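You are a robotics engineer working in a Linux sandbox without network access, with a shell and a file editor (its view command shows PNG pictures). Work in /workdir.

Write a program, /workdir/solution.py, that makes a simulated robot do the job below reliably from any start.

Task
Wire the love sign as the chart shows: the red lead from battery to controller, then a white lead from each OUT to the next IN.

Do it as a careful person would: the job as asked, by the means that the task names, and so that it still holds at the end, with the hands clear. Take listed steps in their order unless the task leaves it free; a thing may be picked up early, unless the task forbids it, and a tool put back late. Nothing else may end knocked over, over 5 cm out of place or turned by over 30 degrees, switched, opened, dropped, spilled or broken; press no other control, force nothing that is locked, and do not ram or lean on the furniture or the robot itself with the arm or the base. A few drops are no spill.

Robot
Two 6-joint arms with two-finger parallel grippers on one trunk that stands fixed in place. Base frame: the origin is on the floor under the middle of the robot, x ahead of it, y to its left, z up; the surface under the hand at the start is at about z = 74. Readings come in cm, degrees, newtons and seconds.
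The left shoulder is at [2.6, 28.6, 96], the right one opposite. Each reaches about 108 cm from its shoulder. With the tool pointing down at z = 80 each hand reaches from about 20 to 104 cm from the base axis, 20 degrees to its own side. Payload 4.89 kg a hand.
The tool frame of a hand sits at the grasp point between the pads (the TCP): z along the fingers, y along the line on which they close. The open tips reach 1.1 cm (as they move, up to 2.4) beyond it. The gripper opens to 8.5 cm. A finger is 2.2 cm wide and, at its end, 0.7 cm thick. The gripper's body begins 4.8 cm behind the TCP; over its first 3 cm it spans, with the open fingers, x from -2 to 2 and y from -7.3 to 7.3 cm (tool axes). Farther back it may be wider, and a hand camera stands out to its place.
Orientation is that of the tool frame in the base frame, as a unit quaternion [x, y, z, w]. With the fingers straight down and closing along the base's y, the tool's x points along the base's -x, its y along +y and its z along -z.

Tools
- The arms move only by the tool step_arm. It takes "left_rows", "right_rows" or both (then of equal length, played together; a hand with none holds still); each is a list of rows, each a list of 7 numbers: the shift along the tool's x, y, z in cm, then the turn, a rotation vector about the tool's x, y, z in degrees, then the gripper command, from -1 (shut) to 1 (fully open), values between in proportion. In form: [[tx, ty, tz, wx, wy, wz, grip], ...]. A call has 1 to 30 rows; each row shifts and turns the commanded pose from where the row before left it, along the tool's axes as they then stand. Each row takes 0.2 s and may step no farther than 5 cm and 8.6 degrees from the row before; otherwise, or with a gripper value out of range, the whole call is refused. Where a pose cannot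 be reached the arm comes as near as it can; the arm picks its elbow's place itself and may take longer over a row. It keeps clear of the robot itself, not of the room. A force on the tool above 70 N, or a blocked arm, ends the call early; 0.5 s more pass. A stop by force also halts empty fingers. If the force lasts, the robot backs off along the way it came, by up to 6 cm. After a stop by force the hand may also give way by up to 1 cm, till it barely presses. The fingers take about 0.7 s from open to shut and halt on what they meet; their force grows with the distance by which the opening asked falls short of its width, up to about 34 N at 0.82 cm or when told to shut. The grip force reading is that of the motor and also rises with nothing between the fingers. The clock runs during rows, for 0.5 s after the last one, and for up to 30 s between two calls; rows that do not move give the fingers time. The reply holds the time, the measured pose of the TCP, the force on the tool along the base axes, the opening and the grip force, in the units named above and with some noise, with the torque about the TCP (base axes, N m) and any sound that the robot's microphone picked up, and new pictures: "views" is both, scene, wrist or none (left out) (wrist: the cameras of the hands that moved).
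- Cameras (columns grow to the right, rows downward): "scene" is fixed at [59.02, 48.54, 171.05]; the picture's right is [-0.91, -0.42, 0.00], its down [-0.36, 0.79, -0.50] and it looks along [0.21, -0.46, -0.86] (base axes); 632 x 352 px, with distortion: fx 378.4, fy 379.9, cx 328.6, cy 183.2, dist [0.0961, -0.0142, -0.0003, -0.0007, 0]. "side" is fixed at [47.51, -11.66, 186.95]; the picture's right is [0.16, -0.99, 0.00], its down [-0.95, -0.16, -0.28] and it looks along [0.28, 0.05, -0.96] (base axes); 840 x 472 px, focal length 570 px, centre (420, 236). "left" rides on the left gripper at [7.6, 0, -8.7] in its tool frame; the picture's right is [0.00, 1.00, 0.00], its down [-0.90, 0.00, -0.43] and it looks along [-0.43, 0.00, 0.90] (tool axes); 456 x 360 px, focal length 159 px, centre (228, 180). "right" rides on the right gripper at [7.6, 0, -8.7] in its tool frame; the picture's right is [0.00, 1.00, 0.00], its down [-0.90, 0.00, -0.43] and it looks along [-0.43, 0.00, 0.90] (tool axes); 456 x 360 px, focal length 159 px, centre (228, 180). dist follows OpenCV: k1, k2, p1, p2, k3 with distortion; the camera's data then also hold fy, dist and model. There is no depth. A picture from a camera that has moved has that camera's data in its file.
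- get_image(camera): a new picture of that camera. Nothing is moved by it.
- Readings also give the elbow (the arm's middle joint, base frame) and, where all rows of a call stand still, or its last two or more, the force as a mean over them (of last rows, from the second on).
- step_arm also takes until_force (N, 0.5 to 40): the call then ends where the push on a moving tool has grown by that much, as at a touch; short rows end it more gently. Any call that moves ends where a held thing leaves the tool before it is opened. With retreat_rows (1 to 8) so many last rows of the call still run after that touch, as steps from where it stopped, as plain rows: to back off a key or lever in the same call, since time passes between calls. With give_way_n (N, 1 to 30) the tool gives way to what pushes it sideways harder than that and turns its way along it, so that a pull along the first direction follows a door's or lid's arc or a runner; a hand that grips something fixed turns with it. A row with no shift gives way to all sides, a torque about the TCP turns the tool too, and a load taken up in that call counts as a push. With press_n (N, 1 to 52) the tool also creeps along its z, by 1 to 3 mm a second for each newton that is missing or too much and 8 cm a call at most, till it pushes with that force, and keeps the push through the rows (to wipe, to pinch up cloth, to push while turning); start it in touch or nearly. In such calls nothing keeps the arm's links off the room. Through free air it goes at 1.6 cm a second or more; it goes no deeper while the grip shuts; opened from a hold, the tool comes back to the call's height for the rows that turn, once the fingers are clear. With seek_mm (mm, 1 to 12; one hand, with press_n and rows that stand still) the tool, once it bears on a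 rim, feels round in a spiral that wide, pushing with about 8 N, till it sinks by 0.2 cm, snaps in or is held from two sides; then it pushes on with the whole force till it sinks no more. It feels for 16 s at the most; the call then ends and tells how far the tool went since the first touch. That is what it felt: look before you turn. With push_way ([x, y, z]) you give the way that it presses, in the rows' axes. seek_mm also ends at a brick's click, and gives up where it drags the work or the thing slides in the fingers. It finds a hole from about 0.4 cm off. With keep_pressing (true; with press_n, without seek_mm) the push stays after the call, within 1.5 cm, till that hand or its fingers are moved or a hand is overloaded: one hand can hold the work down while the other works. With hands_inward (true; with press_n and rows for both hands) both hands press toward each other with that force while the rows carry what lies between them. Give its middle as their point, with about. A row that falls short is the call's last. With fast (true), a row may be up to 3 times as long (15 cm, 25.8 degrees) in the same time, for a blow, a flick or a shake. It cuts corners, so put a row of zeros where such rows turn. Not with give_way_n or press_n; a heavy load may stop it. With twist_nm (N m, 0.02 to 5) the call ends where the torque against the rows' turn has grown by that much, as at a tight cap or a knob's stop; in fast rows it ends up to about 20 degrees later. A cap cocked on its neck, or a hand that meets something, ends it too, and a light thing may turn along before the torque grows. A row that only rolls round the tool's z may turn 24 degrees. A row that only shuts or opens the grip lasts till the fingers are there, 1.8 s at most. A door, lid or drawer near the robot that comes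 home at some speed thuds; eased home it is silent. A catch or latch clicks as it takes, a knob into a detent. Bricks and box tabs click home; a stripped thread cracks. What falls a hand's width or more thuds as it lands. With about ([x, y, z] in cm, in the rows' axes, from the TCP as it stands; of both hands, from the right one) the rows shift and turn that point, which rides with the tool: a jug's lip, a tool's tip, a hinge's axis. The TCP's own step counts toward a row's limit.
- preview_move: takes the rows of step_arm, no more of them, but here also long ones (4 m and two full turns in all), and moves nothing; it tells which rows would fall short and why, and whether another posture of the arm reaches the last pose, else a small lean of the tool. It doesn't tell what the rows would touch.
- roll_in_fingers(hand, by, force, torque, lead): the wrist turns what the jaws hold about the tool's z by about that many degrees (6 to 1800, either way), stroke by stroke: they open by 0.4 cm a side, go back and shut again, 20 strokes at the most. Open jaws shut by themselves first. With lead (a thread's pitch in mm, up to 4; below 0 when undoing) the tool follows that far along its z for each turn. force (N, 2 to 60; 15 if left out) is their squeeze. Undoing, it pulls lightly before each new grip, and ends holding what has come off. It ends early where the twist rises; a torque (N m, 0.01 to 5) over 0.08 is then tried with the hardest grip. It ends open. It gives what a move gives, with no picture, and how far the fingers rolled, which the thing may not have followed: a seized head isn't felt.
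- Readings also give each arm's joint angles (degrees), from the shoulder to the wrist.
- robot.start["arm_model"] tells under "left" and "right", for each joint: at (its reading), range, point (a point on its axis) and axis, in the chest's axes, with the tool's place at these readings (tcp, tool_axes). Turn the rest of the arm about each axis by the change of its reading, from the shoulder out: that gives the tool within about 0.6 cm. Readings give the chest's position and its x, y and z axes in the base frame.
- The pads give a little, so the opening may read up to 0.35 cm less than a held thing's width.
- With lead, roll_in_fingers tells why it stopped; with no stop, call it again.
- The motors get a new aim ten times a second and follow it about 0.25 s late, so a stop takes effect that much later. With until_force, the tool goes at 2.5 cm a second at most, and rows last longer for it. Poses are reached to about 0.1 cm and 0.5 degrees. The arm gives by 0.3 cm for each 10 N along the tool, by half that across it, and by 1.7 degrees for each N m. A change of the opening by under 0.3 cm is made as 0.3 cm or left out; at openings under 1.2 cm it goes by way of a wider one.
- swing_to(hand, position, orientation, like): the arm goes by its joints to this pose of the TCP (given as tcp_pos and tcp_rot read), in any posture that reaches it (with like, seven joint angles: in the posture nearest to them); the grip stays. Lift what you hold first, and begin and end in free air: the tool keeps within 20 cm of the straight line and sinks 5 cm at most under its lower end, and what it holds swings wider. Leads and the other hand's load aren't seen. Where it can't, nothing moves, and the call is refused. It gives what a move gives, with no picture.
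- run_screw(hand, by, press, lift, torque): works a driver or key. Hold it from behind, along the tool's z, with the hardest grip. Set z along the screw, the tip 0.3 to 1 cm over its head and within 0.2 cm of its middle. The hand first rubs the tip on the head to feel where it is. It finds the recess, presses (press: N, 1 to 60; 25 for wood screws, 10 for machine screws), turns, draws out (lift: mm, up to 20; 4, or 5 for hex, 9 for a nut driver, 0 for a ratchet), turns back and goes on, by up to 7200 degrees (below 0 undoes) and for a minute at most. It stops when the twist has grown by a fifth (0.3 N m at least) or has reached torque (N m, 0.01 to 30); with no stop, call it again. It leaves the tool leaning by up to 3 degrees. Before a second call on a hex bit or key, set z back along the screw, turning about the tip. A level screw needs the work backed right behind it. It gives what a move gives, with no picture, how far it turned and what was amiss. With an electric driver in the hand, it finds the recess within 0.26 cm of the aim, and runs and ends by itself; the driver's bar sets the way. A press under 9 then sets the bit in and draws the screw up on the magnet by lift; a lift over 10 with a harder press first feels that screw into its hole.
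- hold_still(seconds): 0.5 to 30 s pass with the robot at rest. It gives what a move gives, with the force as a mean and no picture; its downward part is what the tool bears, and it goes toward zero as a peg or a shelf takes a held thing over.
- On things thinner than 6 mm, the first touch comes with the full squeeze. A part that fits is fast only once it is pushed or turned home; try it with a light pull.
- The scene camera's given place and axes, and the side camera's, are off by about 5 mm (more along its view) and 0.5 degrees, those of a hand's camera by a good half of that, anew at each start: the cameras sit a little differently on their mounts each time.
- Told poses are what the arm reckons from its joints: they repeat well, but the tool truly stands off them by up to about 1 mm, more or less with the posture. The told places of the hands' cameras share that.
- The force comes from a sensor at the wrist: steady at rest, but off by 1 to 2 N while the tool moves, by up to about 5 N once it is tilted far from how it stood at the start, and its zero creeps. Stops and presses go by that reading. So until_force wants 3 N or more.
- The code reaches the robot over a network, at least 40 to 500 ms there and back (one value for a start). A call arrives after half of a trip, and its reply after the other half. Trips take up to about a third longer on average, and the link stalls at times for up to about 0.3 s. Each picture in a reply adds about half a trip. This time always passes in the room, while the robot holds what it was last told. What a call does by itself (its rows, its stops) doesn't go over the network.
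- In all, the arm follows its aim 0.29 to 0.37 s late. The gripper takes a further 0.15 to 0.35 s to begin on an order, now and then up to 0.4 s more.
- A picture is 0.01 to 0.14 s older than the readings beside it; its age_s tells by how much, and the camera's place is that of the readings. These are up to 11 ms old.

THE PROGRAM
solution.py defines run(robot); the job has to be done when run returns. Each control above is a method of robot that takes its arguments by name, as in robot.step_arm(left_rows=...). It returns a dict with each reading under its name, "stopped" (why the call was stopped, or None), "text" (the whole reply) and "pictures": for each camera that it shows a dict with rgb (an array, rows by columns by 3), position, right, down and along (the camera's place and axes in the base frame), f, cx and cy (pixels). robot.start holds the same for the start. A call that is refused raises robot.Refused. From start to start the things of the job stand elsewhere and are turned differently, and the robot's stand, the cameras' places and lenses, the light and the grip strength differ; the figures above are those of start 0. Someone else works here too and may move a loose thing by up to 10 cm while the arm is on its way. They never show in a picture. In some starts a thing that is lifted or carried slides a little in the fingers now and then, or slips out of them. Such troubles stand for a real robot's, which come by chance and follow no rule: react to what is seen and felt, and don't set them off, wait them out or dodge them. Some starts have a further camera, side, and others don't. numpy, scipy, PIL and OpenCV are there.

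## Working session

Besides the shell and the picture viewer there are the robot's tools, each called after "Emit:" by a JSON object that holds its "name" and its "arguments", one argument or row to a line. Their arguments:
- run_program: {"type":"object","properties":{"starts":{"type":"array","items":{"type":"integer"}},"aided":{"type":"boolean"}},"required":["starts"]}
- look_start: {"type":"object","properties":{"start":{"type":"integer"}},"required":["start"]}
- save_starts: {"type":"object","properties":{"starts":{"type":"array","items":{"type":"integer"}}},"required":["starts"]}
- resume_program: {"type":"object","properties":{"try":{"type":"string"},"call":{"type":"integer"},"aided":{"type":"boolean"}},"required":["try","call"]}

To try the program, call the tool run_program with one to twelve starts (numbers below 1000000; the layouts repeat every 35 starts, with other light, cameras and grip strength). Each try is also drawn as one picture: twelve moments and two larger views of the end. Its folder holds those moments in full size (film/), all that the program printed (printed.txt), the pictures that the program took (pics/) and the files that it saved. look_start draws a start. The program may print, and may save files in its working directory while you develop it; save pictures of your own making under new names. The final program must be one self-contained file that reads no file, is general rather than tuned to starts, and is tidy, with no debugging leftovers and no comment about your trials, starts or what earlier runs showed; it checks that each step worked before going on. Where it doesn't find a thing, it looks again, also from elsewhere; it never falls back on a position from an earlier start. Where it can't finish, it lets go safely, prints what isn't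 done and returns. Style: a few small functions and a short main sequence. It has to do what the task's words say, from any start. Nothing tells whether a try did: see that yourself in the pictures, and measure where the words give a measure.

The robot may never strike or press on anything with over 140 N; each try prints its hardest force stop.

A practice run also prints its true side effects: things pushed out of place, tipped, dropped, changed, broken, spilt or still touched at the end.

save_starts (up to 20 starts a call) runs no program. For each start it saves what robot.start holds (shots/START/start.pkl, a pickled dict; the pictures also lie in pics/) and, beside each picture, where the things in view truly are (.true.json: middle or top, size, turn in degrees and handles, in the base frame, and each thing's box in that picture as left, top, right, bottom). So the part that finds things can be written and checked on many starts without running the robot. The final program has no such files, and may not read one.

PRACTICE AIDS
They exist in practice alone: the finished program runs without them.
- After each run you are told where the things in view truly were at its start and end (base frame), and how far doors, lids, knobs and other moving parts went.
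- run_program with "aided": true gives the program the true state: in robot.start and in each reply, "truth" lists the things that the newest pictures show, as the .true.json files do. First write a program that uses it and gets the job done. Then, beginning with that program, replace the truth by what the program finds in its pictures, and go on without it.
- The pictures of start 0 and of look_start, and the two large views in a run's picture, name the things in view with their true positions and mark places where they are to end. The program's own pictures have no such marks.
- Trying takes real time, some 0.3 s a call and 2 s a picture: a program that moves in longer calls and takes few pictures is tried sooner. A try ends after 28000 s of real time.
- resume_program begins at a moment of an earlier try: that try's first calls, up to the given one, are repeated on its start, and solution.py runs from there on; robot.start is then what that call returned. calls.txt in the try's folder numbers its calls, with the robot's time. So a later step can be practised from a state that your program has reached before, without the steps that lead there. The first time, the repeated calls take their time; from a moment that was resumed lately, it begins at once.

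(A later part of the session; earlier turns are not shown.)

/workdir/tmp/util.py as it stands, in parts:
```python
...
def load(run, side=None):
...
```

View /workdir/tmp/b.png

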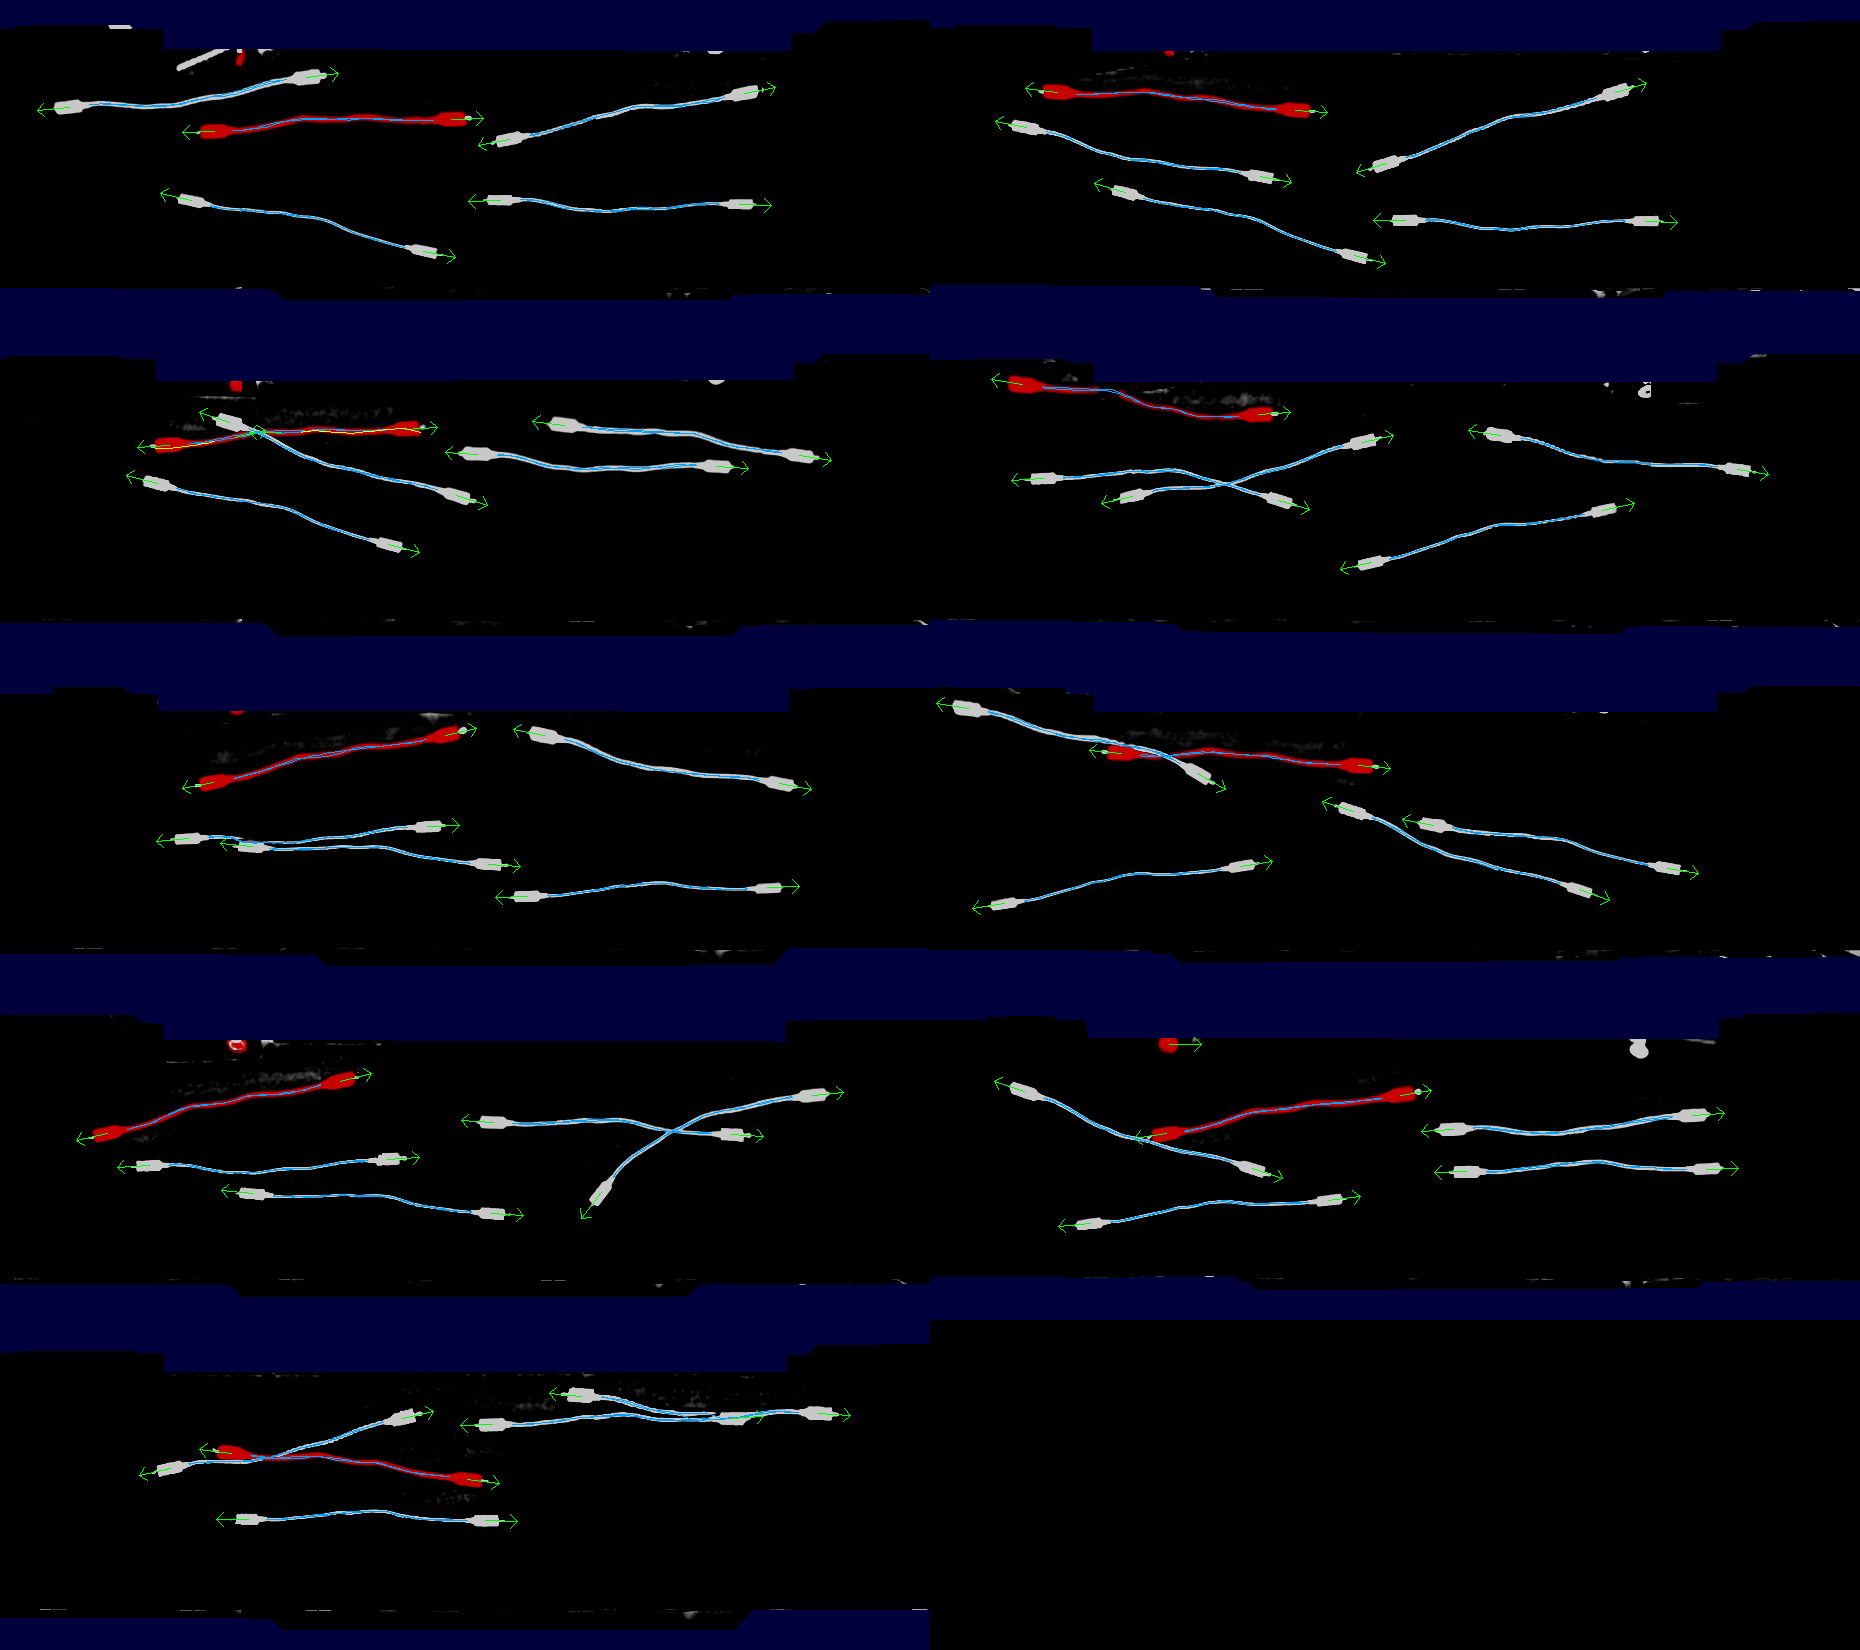

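```bash
cd /workdir && cat solution.py
```

```text
"""Wire the love sign: the red lead from battery to controller, then a white lead from each OUT to the next IN."""
from collections import namedtuple
from itertools import product

import cv2
import numpy as np
from scipy.optimize import least_squares
from scipy.spatial.transform import Rotation

# Lengths are in cm, angles in degrees, forces in newtons.
TABLE_GUESS = 74.0
BOX_WIDTH, BOX_HEIGHT, LETTER_SETBACK, LETTER_HEIGHT = 11.8, 5.2, 6.0, 24.0
SOCKET_HEIGHT, SOCKET_PITCH, RING_RADIUS = 2.2, 6.5, 1.0
PLUG_RADIUS, PLUG_HALF, PIN_LENGTH, PLUG_TAIL = 0.7, 1.5, 1.0, 2.5
CORD_RADIUS, CORD_LENGTH = 0.22, 25.0
ARM_LENGTH, ARM_OFFSET, WRIST_LINK, WRIST_TO_TCP = 79.5, 13.3, 10.0, 24.2
FULL_OPENING, TIP_DEPTH = 8.5, 2.47
LEAN = 5.0
HOLD_BACK = 0.35
CELL, CORD_STEP = 0.125, 0.5
UP = np.array([0.0, 0.0, 1.0])

Plug = namedtuple("Plug", "point yaw score")
Ring = namedtuple("Ring", "point red pixel")


def heading(yaw):
    yaw = np.radians(yaw)
    return np.stack([np.cos(yaw), np.sin(yaw), 0 * yaw], -1)


def bearing(vector):
    return np.degrees(np.arctan2(vector[..., 1], vector[..., 0]))


def wrap(angle):
    return (angle + 180.0) % 360.0 - 180.0


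def gap(a, b):
    return np.linalg.norm((a - b)[..., :2], axis=-1)


def placed(offsets, point, yaw):
    """Points given as (ahead, left) of a place on the table, in the base frame."""
    return point + offsets[..., :1] * heading(yaw) + offsets[..., 1:2] * heading(yaw + 90.0)


def lattice(ahead, left):
    return np.array(list(product(ahead, left)), float)


# ---------------------------------------------------------------- seeing

class Camera:
    """A hand camera's picture, with its pose corrected by the mount's error."""

    def __init__(self, picture, mount):
        axes = np.array([picture["right"], picture["down"], picture["along"]], float)
        self.picture, self.rgb = picture, picture["rgb"]
        self.position = np.asarray(picture["position"], float) + mount[:3] @ axes
        self.axes = Rotation.from_rotvec(mount[3:], degrees=True).as_matrix() @ axes
        self.f, self.centre = picture["f"], np.array([picture["cx"], picture["cy"]]) - 0.5

    def project(self, points):
        local = (points - self.position) @ self.axes.T
        return self.centre + self.f * local[..., :2] / np.maximum(local[..., 2:], 1e-3)

    def meet(self, pixels, point, normal):
        rays = ((pixels - self.centre) / self.f) @ self.axes[:2] + self.axes[2]
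        return self.position + rays * ((point - self.position) @ normal / (rays @ normal))[..., None]


def ring_centre(camera, outline, level, facing):
    """The middle of an outline, if it is a circle of a socket ring's size on an upright face."""
    rough = camera.meet(outline.mean(0), level * UP, UP)
    if not 0 < (rough - camera.position) @ camera.axes[2] < 60:
        return None
    edge = camera.meet(outline, rough, heading(facing))
    flat = np.c_[edge @ heading(facing + 90.0), edge[:, 2]].astype(np.float32)
    middle, sizes, _ = cv2.fitEllipse(flat)
    if min(sizes) < 1.6 * RING_RADIUS or max(sizes) > 2.6 * RING_RADIUS:
        return None
    if abs(cv2.contourArea(flat) / (np.pi * sizes[0] * sizes[1] / 4) - 1) > 0.03:
        return None
    return (rough @ heading(facing)) * heading(facing) + middle[0] * heading(facing + 90.0) + middle[1] * UP


def find_rings(camera, level, facing=0.0):
    """The empty sockets in a picture: bright rings with a dark hole, at the given height."""
    zoom, found, rings = 3, [], []
    bright = cv2.resize(camera.rgb[..., 0], None, fx=zoom, fy=zoom, interpolation=cv2.INTER_CUBIC)
    for threshold in range(55, 200, 15):
        contours, tree = cv2.findContours((bright > threshold).astype(np.uint8), cv2.RETR_CCOMP, cv2.CHAIN_APPROX_NONE)
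        for contour, (_, _, child, parent) in zip(contours, tree[0] if contours else []):
            if parent >= 0 or child < 0 or not 30 < len(contour) < 500:
                continue
            if not 0.02 < cv2.contourArea(contours[child]) / cv2.contourArea(contour) < 0.2:
                continue
            outline = (contour[:, 0] + 0.5) / zoom - 0.5
            centre = ring_centre(camera, outline, level, facing)
            if centre is not None:
                u, v = np.round(0.65 * outline + 0.35 * outline.mean(0)).astype(int).T
                colour = np.median(camera.rgb[v, u], 0)
                found.append([*camera.project(centre), colour[1] < 0.7 * colour[0]])
    found = np.array(found)
    while len(found):
        same = gap(found, found[0]) < 3
        pixel, red = np.median(found[same, :2], 0), found[same, 2].mean() > 0.5
        rings.append(Ring(camera.meet(pixel, level * UP, UP), red, pixel))
        found = found[~same]
    return rings


class Row:
    """The line of the boxes' front faces, with the sockets in order from the battery's OUT on."""

    def __init__(self, sockets):
        self.sockets = np.array(sockets)
        inner = self.sockets[1:-1]
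        self.facing = np.median([bearing(a - b) for a, b in zip(inner, inner[4:])]) - 90.0
        self.inward, self.left = heading(self.facing), heading(self.facing + 90.0)
        self.face = np.median(inner @ self.inward)
        self.level = np.median(inner[:, 2])
        self.table = self.level - SOCKET_HEIGHT

    def depth(self, points):
        return self.face - points @ self.inward

    def beside(self, points, margin):
        reach = (BOX_WIDTH + SOCKET_PITCH) / 2 + margin
        along = points @ self.left
        return (along < self.sockets[0] @ self.left + reach) & (along > self.sockets[-1] @ self.left - reach)

    def hides(self, points, eye):
        share = self.depth(eye) / np.maximum(self.depth(eye) - self.depth(points), 1e-3)
        crossing = eye + (points - eye) * share[..., None]
        return (self.depth(points) < 0.1) & (self.beside(points, 0.5) | self.beside(crossing, 0.5))

    def blocks(self, points):
        depth, height = self.depth(points), points[..., 2] - self.table
        inside = (depth < 0.3) & (height < BOX_HEIGHT + 0.3) | (depth < -LETTER_SETBACK) & (height < LETTER_HEIGHT)
        return bool(np.any(inside & self.beside(points, 1.0)))


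class Map:
    """The table seen from above: how strongly each cell looks like a red or a white lead."""

    def __init__(self, cameras, row, height=0.5):
        middle = row.sockets.mean(0)
        self.corner = np.array([middle[0] - 38.0, middle[1] - 72.0, row.table + height])
        cells = self.corner + CELL * np.moveaxis(np.mgrid[:int(52 / CELL), :int(144 / CELL), :1][..., 0], 0, -1)
        nearest = np.full(cells.shape[:2], np.inf)
        self.layers = {red: np.zeros(cells.shape[:2], np.float32) for red in (True, False)}
        for camera in cameras:
            pixels = camera.project(cells).astype(np.float32)
            above_fingers = (pixels > 0).all(-1) & (pixels < [camera.rgb.shape[1] - 1, camera.centre[1] + 12]).all(-1)
            distance = np.linalg.norm(cells - camera.position, axis=-1)
            better = above_fingers & ~row.hides(cells, camera.position) & (distance < nearest)
            nearest[better] = distance[better]
            view = cv2.remap(camera.rgb, pixels, None, cv2.INTER_CUBIC, borderMode=cv2.BORDER_REPLICATE)
            for red, layer in self.contrast(view).items():
                self.layers[red][better] = layer[better]
        self.seen = np.isfinite(nearest)
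        self.clutter = np.maximum(*self.layers.values())

    @staticmethod
    def contrast(view):
        ground = cv2.medianBlur(view, int(5.5 / CELL) | 1).astype(np.float32) + 1
        view = cv2.GaussianBlur(view.astype(np.float32), None, 0.6) + 1
        disc = cv2.getStructuringElement(cv2.MORPH_ELLIPSE, (int(3.0 / CELL) | 1,) * 2)
        grey = np.maximum(ground[..., 1], cv2.morphologyEx(view[..., 1], cv2.MORPH_OPEN, disc))
        red = ground[..., 1] / ground[..., 0] - view[..., 1] / view[..., 0]
        return {True: np.clip((red - 0.06) / 0.25, 0, 1), False: np.clip((view[..., 1] / grey - 1.05) / 0.22, 0, 1)}

    def sample(self, layer, points):
        index = ((points - self.corner)[..., 1::-1] / CELL).astype(np.float32)
        values = cv2.remap(layer.astype(np.float32, copy=False), index.reshape(-1, index.shape[-2], 2), None, cv2.INTER_LINEAR)
        return values.reshape(index.shape[:-1])

    def fit_plug(self, layer, point, yaw):
        """Slide and turn the outline of a plug until it lies best on the layer."""
        spots = lattice(np.arange(-3.6, 3.7, 0.15), np.arange(-1.125, 1.2, 0.15))
        ahead, aside = spots[:, 0], np.abs(spots[:, 1])
        body = (np.abs(ahead) < PLUG_HALF) & (aside < PLUG_RADIUS)
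        tail = (ahead < -PLUG_HALF) & (aside < np.where(ahead > -PLUG_TAIL, 0.3, CORD_RADIUS))
        pin = (ahead > PLUG_HALF) & (ahead < PLUG_HALF + PIN_LENGTH + 0.2) & (aside < 0.4)
        weights = np.where(body | tail, 1.0, np.where(pin, 0.0, np.where(np.abs(ahead) > 2.4, -0.3, -0.7)))
        weights /= weights[weights > 0].sum()
        moves = np.array(list(product((0, -1, 1), repeat=3)), float)
        for size in (0.3, 0.3, 0.2, 0.2, 0.1, 0.1, 0.05, 0.05, 0.025):
            points, yaws = placed(size * moves, point, yaw), yaw + 30 * size * moves[:, 2]
            scores = self.sample(layer, placed(spots, points[:, None], yaws[:, None])) @ weights
            point, yaw = points[scores.argmax()], yaws[scores.argmax()]
        return Plug(point, wrap(yaw), scores.max())

    def plugs(self, red):
        layer = self.layers[red]
        disc = cv2.getStructuringElement(cv2.MORPH_ELLIPSE, (int(1.3 / CELL) | 1,) * 2).astype(np.float32)
        solid = cv2.GaussianBlur(cv2.filter2D(layer, -1, disc / disc.sum()), None, 0.4 / CELL)
        peaks = np.argwhere((solid > 0.55) & (solid == cv2.dilate(solid, disc.astype(np.uint8))))
        fits = [self.fit_plug(layer, self.corner + CELL * np.r_[peak, 0], yaw)
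                for peak in peaks for yaw in np.arange(0.0, 360.0, 60.0)]
        plugs = []
        for fit in sorted(fits, key=lambda fit: -fit.score):
            if fit.score > 0.55 and all(gap(fit.point, plug.point) > 1.3 for plug in plugs):
                plugs.append(fit)
        return plugs

    def trace(self, red, start, ends):
        """Follow the cord from one plug; gives its path and which of the other plugs it runs into, if any."""
        layer = cv2.GaussianBlur(self.layers[red], None, 0.1 / CELL)
        paths = (start.point - PLUG_TAIL * heading(start.yaw))[None, None]
        yaws, costs = np.array([start.yaw + 180.0]), np.zeros(1)
        turns = np.array([0.0, -5.0, 5.0, -11.0, 11.0, -18.0, 18.0])
        best, loose = (12.0, None, None), paths[0]
        for count in range(1, int(1.15 * CORD_LENGTH / CORD_STEP)):
            yaws = (yaws[:, None] + turns).ravel()
            points = np.repeat(paths[:, -1], len(turns), 0) + CORD_STEP * heading(yaws)
            strength = self.sample(layer, points)
            costs = (costs[:, None] + (turns / 25) ** 2).ravel() + (1 - strength) ** 2
            order = np.argsort(costs)
            keys = np.round(points[order, :2] / 0.3) @ [1e6, 1e3] + np.round(yaws[order] % 360 / 10)
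            keep = order[np.sort(np.unique(keys, return_index=True)[1])[:500]]
            paths = np.concatenate([paths[keep // len(turns)], points[keep, None]], 1)
            yaws, costs = yaws[keep], costs[keep]
            if strength[keep[0]] > 0.4 and costs[0] < 8.0:
                loose = paths[0]
            for end in ends:
                miss = gap(paths[:, -1], end.point - PLUG_TAIL * heading(end.yaw))
                total = costs + (miss / 0.4) ** 2 + (wrap(yaws - end.yaw) / 25) ** 2
                total += ((count * CORD_STEP - CORD_LENGTH) / 1.5) ** 2
                if total.min() < best[0]:
                    best = (total.min(), paths[total.argmin()], end)
        self.last_cost = best[0]
        return (best[1], best[2]) if best[2] else (loose, None)
```

```bash
cd /workdir && cat src/core.py | sed -n 1,260p; echo ------; cat tmp/cal.py; echo ------; cat tmp/det1.py; echo -----; cat tmp/util.py; echo -----
```

```text
import cv2
import numpy as np
from scipy.optimize import least_squares
from scipy.spatial.transform import Rotation

TABLE_GUESS = 74.0
SOCKET_HEIGHT, RING_RADIUS, SOCKET_PITCH = 2.3, 1.0, 6.5
LEAN = 10.0
UP = np.array([0.0, 0.0, 1.0])


def heading(yaw):
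    return np.array([np.cos(np.radians(yaw)), np.sin(np.radians(yaw)), 0.0])


def wrap(angle):
    return (angle + 180.0) % 360.0 - 180.0


def tool_rotation(yaw, lean):
    return Rotation.from_euler("ZY", [yaw, 180.0 - lean], degrees=True)


class Camera:
    def __init__(self, picture, mount):
        axes = np.array([picture["right"], picture["down"], picture["along"]], float)
        self.picture, self.rgb = picture, picture["rgb"]
        self.position = np.asarray(picture["position"], float) + mount[:3] @ axes
        self.axes = Rotation.from_rotvec(mount[3:], degrees=True).as_matrix() @ axes
        self.f, self.centre = picture["f"], np.array([picture["cx"], picture["cy"]]) - 0.5

    def project(self, points):
        local = (points - self.position) @ self.axes.T
        return self.centre + self.f * local[..., :2] / np.maximum(local[..., 2:], 1e-3)

    def meet(self, pixels, point, normal):
        rays = ((pixels - self.centre) / self.f) @ self.axes[:2] + self.axes[2]
        return self.position + rays * ((point - self.position) @ normal / (rays @ normal))[..., None]


class Hand:
    def __init__(self, robot, side):
        self.robot, self.side, self.reply = robot, side, robot.start
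        self.grip, self.mount = 1.0, np.zeros(6)
        self.aim = self.measured()

    def read(self, name):
        return np.array(self.reply[f"{self.side}_{name}"], float)

    def measured(self, near_yaw=0.0):
        axes = Rotation.from_quat(self.read("tcp_rot")).as_matrix()
        yaw = near_yaw + wrap(np.degrees(np.arctan2(-axes[0, 1], axes[1, 1])) - near_yaw)
        return np.r_[self.read("tcp_pos"), yaw, np.degrees(np.arctan2(axes[2, 0] * -1, -axes[2, 2]))]

    def step(self, rows, **options):
        self.reply = self.robot.step_arm(**{f"{self.side}_rows": rows}, **options)

    def move(self, point, yaw, lean=LEAN, pace=4.0):
        goal = np.r_[point, yaw, lean]
        span = goal - self.aim
        count = int(max(1, np.ceil(np.linalg.norm(span[:3]) / pace), np.ceil(np.hypot(*span[3:]) / 8)))
        poses = [self.aim + span * i / count for i in range(count + 1)]
        rows = []
        for a, b in zip(poses, poses[1:]):
            back = tool_rotation(*a[3:]).inv()
            rows.append([*back.apply(b[:3] - a[:3]).tolist(), *(back * tool_rotation(*b[3:])).as_rotvec(degrees=True).tolist(), self.grip])
        rows.append([0.0] * 6 + [self.grip])
        for i in range(0, len(rows), 30):
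            self.step(rows[i:i + 30])
        self.aim = goal
        print(self.side, (self.measured(yaw) - goal).round(2), self.reply['stopped'], self.read('joint angles'))

    def look(self):
        r = self.robot.get_image(camera=self.side)
        return Camera(r["pictures"][self.side], self.mount)


def find_rings(camera, table, facing=0.0):
    zoom, normal = 3, heading(facing)
    red = cv2.resize(camera.rgb[..., 0], None, fx=zoom, fy=zoom, interpolation=cv2.INTER_CUBIC)
    level = (table + SOCKET_HEIGHT) * UP
    found = []
    for threshold in range(55, 200, 15):
        contours, tree = cv2.findContours((red > threshold).astype(np.uint8), cv2.RETR_CCOMP, cv2.CHAIN_APPROX_NONE)
        for contour, (_, _, child, parent) in zip(contours, tree[0] if contours else []):
            if parent >= 0 or child < 0 or not 30 < len(contour) < 500:
                continue
            outline = (contour[:, 0] + 0.5) / zoom - 0.5
            rough = camera.meet(outline.mean(0), level, UP)
            if not 0 < (rough - camera.position) @ camera.axes[2] < 50:
                continue
            edge = camera.meet(outline, rough, normal)
            flat = np.c_[edge @ heading(facing + 90), edge[:, 2]].astype(np.float32)
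            middle, sizes, _ = cv2.fitEllipse(flat)
            area = cv2.contourArea(flat)
            hole = cv2.contourArea(contours[child]) / cv2.contourArea(contour)
            if min(sizes) < 1.6 * RING_RADIUS or max(sizes) > 2.6 * RING_RADIUS or not 0.02 < hole < 0.2:
                continue
            if abs(area / (np.pi * sizes[0] * sizes[1] / 4) - 1) > 0.03:
                continue
            centre = (rough @ normal) * normal + middle[0] * heading(facing + 90) + middle[1] * UP
            colour = np.median([camera.rgb[int(v + 0.5), int(u + 0.5)] for u, v in camera.project((edge + 0.6 * centre) / 1.6)[::4]], 0)
            found.append((camera.project(centre), colour[1] < 0.7 * colour[0]))
    rings = []
    while found:
        same = [ring for ring in found if np.linalg.norm(ring[0] - found[0][0]) < 3]
        found = [ring for ring in found if np.linalg.norm(ring[0] - found[0][0]) >= 3]
        pixel = np.median([ring[0] for ring in same], 0)
        rings.append((camera.meet(pixel, level, UP), same[0][1], pixel))
    return rings
------
from util import *
from core import *
def calibrate(pics, zknown=None):
    points,sights=[],[]
    for p in pics:
        cam=Camera(p,np.zeros(6))
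        for pt,red,pix in find_rings(cam,74.0):
            if np.linalg.norm(pt-cam.position)>32: continue
            near=[i for i,q in enumerate(points) if np.linalg.norm(q-pt)<2]
            if not near: points.append(pt)
            sights.append((p,near[0] if near else len(points)-1,pix))
    def res(x):
        P=np.c_[x[7:].reshape(-1,2),np.full(len(points),x[6])]
        cams={id(p):Camera(p,x[:6]) for p in pics}
        e=[(cams[id(p)].project(P[i])-pix)/.25 for p,i,pix in sights]
        return np.r_[np.ravel(e),x[:3]/.25,x[3:6]/.3,(x[6]-76.3)/(0.02 if zknown else 2)]
    s=least_squares(res,np.r_[np.zeros(6),76.3,np.array(points)[:,:2].ravel()],loss='soft_l1')
    return s.x[:6],s.x[6],s.x[7:].reshape(-1,2),np.sqrt(np.mean(s.fun[:-7]**2))*.25,len(sights),np.sqrt(np.diag(np.linalg.inv(s.jac.T@s.jac)))[:7]
if __name__=='__main__':
  np.set_printoptions(linewidth=200,suppress=True)
  for run in sorted(glob.glob('/workdir/runs/00[67]*')):
    for side in ('left','right'):
        pics=load(run,side)
        for zk in (None,):
            m,z,P,rms,n,sd=calibrate(pics[:6],zk)
            P=P[np.argsort(-P[:,1])]
            print(run[-7:],side[0],m.round(2),round(z,2),round(rms,2),n,'x',np.median(P[:,0]).round(2),'y',np.median((P[:,1]+50)%6.5).round(2),'pitch',np.median(np.diff(P[:,1])).round(3))
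  print(sd.round(3))
------
from util import *
sys.path.insert(0,'/workdir')
from solution import *
from cal import calibrate
import time
ims=[]
for run in sorted(glob.glob('/workdir/runs/00[67]*')):
    st=int(run.split('start')[1]); cams=[]
    for side in ('left','right'):
        pics=load(run,side); m,z=calibrate(pics[:6])[:2]
        if side=='left':
            rings=sorted(find_rings(Camera(pics[0],m),z),key=lambda r:-r.point[1]); print(st,len(rings),[int(r.red) for r in rings],end=' ')
        cams+=[Camera(p,m) for p in pics[6:9]]
    if len(rings)!=10: 
        rings=[Ring(np.array([85.,19.2-6.5*i,76.2]),0,0) for i in range(10)]
    row=Row([r.point for r in rings]); print(round(row.facing,2),round(row.face,2))
    t=time.time(); M=Map(cams,row); t1=time.time()
    im=np.stack([M.clutter,M.layers[False],M.layers[False]+.3*~M.seen],-1); im=(np.clip(im,0,1)*200).astype(np.uint8).copy()
    px=lambda p:tuple(np.round((p-M.corner)[1::-1]/CELL).astype(int).tolist())
    T=[t_ for t_ in truth(st) if 'plug' in t_['name']]
    s=''
    for red in (True,False):
        P=M.plugs(red)
        for p in P:
            tt=min(T,key=lambda q:gap(np.array(q['centre']),p.point)); e=np.array(tt['centre'])-p.point
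            path,end=M.trace(red,p,[q for q in P if q is not p])
            s+=' (%.1f,%.1f,%d s%.2f c%.1f)'%(e@heading(p.yaw),e@heading(p.yaw+90),round((tt['yaw']+90-p.yaw+90)%180-90),p.score,M.last_cost)
            cv2.arrowedLine(im,px(p.point),px(p.point+4*heading(p.yaw)),(0,255,0),1,tipLength=.3)
            cv2.polylines(im,[np.array([px(q) for q in path])],False,(0,160,255) if end else (255,255,0),1)
    print(s,'t %.1f %.1f'%(t1-t,time.time()-t1))
    ims.append(im[::-1,::-1][60:390,100:1030])
sheet(ims,2,'/workdir/tmp/b.png')
-----
import json, glob, os, re, sys, numpy as np, cv2
sys.path.insert(0,'/workdir/src')
def load(run, side=None):
    out=[]
    for f in sorted(glob.glob(run+'/pics/*.png')):
        n=os.path.basename(f)[:-4]
        if n.startswith('000') or not n.endswith(('left','right')): continue
        if side and not n.endswith(side): continue
        d=json.load(open(f[:-4]+'.json')); d['rgb']=cv2.imread(f)[...,::-1].copy(); d['name']=n; d['side']=n.split('_')[1]
        out.append(d)
    return out
def truth(start):
    th={}
    for f in glob.glob(f'/workdir/shots/{start}/pics/*.true.json'):
        for t in json.load(open(f))['things']: th[(t['name'],tuple(t['centre']))]=t
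    return list(th.values())
def sheet(ims,cols,path,scale=1):
    ims=[cv2.resize(i,None,fx=scale,fy=scale,interpolation=cv2.INTER_CUBIC if scale>1 else cv2.INTER_AREA) for i in ims]
    while len(ims)%cols: ims.append(ims[0]*0)
    cv2.imwrite(path,np.vstack([np.hstack(ims[i:i+cols]) for i in range(0,len(ims),cols)])[...,::-1])
-----
```

View /workdir/start0/pics/000_side.png

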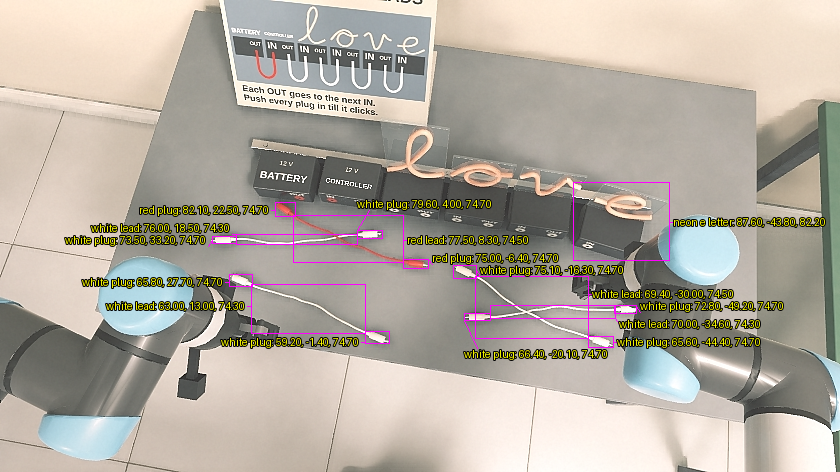

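View /workdir/start0/pics/000_scene.png

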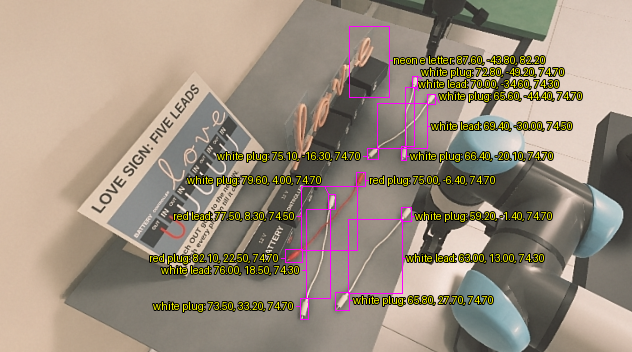

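```bash
cd /workdir && python -c "
import pickle,numpy as np
for s in (0,7,21):
    d=pickle.load(open(f'shots/{s}/start.pkl','rb'))
    print([k for k in d]); print(d['chest position'], d['chest axes'], d['left_tcp_pos'], d['right_tcp_pos'])
    if s==0: print(d['arm_model'])
P=np.array([[*pickle.load(open(f'shots/{s}/start.pkl','rb'))['left_tcp_pos'],*pickle.load(open(f'shots/{s}/start.pkl','rb'))['right_tcp_pos'],*pickle.load(open(f'shots/{s}/start.pkl','rb'))['chest position']] for s in range(35)])
print(P.min(0),P.max(0))
"; grep -h -i "heard" runs/*/printed.txt | head -5; cat tmp/base.py; ls runs
```

```text
['stopped', 'text', 'time', 'left_tcp_pos', 'left_tcp_rot', 'left_contact_force', 'left_moment', 'left_grip_width', 'left_gripper_force', 'left_joint angles', 'left_elbow', 'right_tcp_pos', 'right_tcp_rot', 'right_contact_force', 'right_moment', 'right_grip_width', 'right_gripper_force', 'right_joint angles', 'right_elbow', 'chest position', 'chest axes', 'pictures', 'arm_model']
[-0.02, -0.01, 96.0] [[1.0, 0.0, 0.0], [0.0, 1.0, 0.0], [0.0, 0.0, 1.0]] [53.67, 16.17, 104.6] [68.61, -38.53, 100.25]
{'left': {'at': [14.13, 6.08, 0.0, 97.9, 104.0, 89.98, 14.15], 'range': [[-170.0, 170.0], [-95.0, 112.0], [0.0, 0.0], [2.0, 164.0], [-66.0, 273.0], [-170.0, 170.0], [-175.0, 175.0]], 'point': [[6.0, 42.0, 0.0], [2.63, 28.62, 0.0], [2.63, 28.62, 0.0], [10.2, 40.22, 42.26], [47.09, 30.94, 32.79], [43.99, 18.62, 32.79], [53.69, 16.18, 22.79]], 'axis': [[0.0, 0.0, -1.0], [0.2441, 0.9698, 0.0], [0.0, 0.0, 0.0], [0.2441, 0.9698, 0.0], [-0.2441, -0.9698, 0.0], [0.9698, -0.2441, 0.0003], [-0.0002, 0.0004, 1.0]], 'slides': [False, False, False, False, False, False, False], 'tcp': [53.69, 16.17, 8.59], 'tool_axes': [[-1.0, -0.0004, -0.0002], [-0.0004, 1.0, -0.0004], [0.0002, -0.0004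, -1.0]]}, 'right': {'at': [-9.17, 19.01, 0.0, 88.38, 107.4, 90.0, -9.19], 'range': [[-170.0, 170.0], [-95.0, 112.0], [0.0, 0.0], [2.0, 164.0], [-66.0, 273.0], [-170.0, 170.0], [-175.0, 175.0]], 'point': [[6.0, -42.0, 0.0], [8.2, -28.38, 0.0], [8.2, -28.38, 0.0], [19.78, -43.52, 40.18], [56.71, -49.48, 28.46], [58.74, -36.94, 28.46], [68.61, -38.54, 18.46]], 'axis': [[0.0, 0.0, 1.0], [0.1595, 0.9872, 0.0], [0.0, 0.0, 0.0], [0.1595, 0.9872, 0.0], [-0.1595, -0.9872, 0.0], [-0.9872, 0.1595, -0.0001], [0.0001, 0.0, -1.0]], 'slides': [False, False, False, False, False, False, False], 'tcp': [68.61, -38.54, 4.26], 'tool_axes': [[-1.0, -0.0002, -0.0001], [-0.0002, 1.0, 0.0], [0.0001, 0.0, -1.0]]}}
['stopped', 'text', 'time', 'left_tcp_pos', 'left_tcp_rot', 'left_contact_force', 'left_moment', 'left_grip_width', 'left_gripper_force', 'left_joint angles', 'left_elbow', 'right_tcp_pos', 'right_tcp_rot', 'right_contact_force', 'right_moment', 'right_grip_width', 'right_gripper_force', 'right_joint angles', 'right_elbow', 'chest position', 'chest axes', 'pictures', 'arm_model']
[0.01, 0.0, 96.01] [[1.0, 0.0004, 0.0], [-0.0004, 1.0, 0.0], [0.0, 0.0, 1.0]] [53.99, 15.04, 107.12] [70.75, -31.14, 102.57]
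['stopped', 'text', 'time', 'left_tcp_pos', 'left_tcp_rot', 'left_contact_force', 'left_moment', 'left_grip_width', 'left_gripper_force', 'left_joint angles', 'left_elbow', 'right_tcp_pos', 'right_tcp_rot', 'right_contact_force', 'right_moment', 'right_grip_width', 'right_gripper_force', 'right_joint angles', 'right_elbow', 'chest position', 'chest axes', 'pictures', 'arm_model']
[-0.01, -0.01, 96.0] [[1.0, 0.0, 0.0], [0.0, 1.0, 0.0], [0.0, 0.0, 1.0]] [61.78, 28.03, 102.99] [54.65, -12.25, 107.22]
[ 4.923e+01  1.487e+01  9.978e+01  5.133e+01 -3.853e+01  9.959e+01
 -3.000e-02 -2.000e-02  9.598e+01] [ 7.1450e+01  4.0290e+01  1.0990e+02  7.0750e+01 -1.2250e+01  1.0986e+02
  2.0000e-02  1.0000e-02  9.6020e+01]
32.3 [82.92, 12.75, 78.32] [-8.5, 2.7, 4.1] [0.03, -0.07, 0.04] 1.36  ['heard: snap'] ['heard']
45.3 [81.93, 12.74, 78.31] [-0.7, 1.4, 3.2] [0.03, -0.02, 0.03] 1.36  ['heard: pop'] ['heard']
61.4 [82.94, 12.76, 78.29] [-9.0, -0.5, 4.5] [0.0, -0.11, -0.03] 1.36  ['heard: snap'] ['heard']
74.5 [81.94, 12.79, 78.26] [-0.4, -3.0, 2.3] [0.03, 0.05, -0.07] 1.36  ['heard: pop'] ['heard']
90.6 [82.9, 12.94, 78.27] [-8.6, -0.3, 2.3] [-0.04, 0.0, -0.05] 1.36  ['heard: snap'] ['heard']
import numpy as np, pickle, time
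from scipy.spatial.transform import Rotation as Rot

LOG=[]
def frame(yaw, tilt=0.0):
    return Rot.from_euler('z', yaw, degrees=True) * Rot.from_euler('y', -tilt, degrees=True) * Rot.from_quat([0,1,0,0])

class Arm:
    def __init__(s, robot, side):
        s.robot, s.side, s.grip, s.r = robot, side, 1.0, robot.start
    def pose(s):
        return np.array(s.r[s.side+'_tcp_pos']), Rot.from_quat(s.r[s.side+'_tcp_rot'])
    def step(s, rows, **kw):
        t=time.time()
        s.r = s.robot.step_arm(**{s.side+'_rows': rows}, **kw)
        r=s.r
        print(round(r['time'],1), r[s.side+'_tcp_pos'], r[s.side+'_contact_force'], r[s.side+'_moment'], r[s.side+'_grip_width'], (r['stopped'] or '')[:50], [l for l in r['text'].split('\n') if not l.startswith(('time','left','right','chest','stopped'))], [k for k in r if not k.startswith(('left','right','chest','time','text','stopped','pictures','truth'))])
        LOG.append(r)
        return r
    def go(s, p, R=None, speed=3.0, **kw):
        p0,R0=s.pose(); R = R0 if R is None else R
        p=np.array(p,float)
        rv=(R0.inv()*R).as_rotvec(degrees=True)
        n=int(max(1,np.ceil(np.linalg.norm(p-p0)/speed),np.ceil(np.linalg.norm(rv)/8)))
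        rows=[]
        for i in range(n):
            Ri=R0*Rot.from_rotvec(rv*i/n,degrees=True)
            rows.append([*map(float,Ri.inv().apply((p-p0)/n)),*map(float,rv/n),s.grip])
        return s.step(rows, **kw)
    def jaws(s,g,**kw):
        s.grip=g
        return s.step([[0,0,0,0,0,0,g]],**kw)

003_start0
004_start0
005_start0
006_start15
007_start10
007_start13
007_start17
007_start21
007_start25
007_start32
007_start33
007_start4
```

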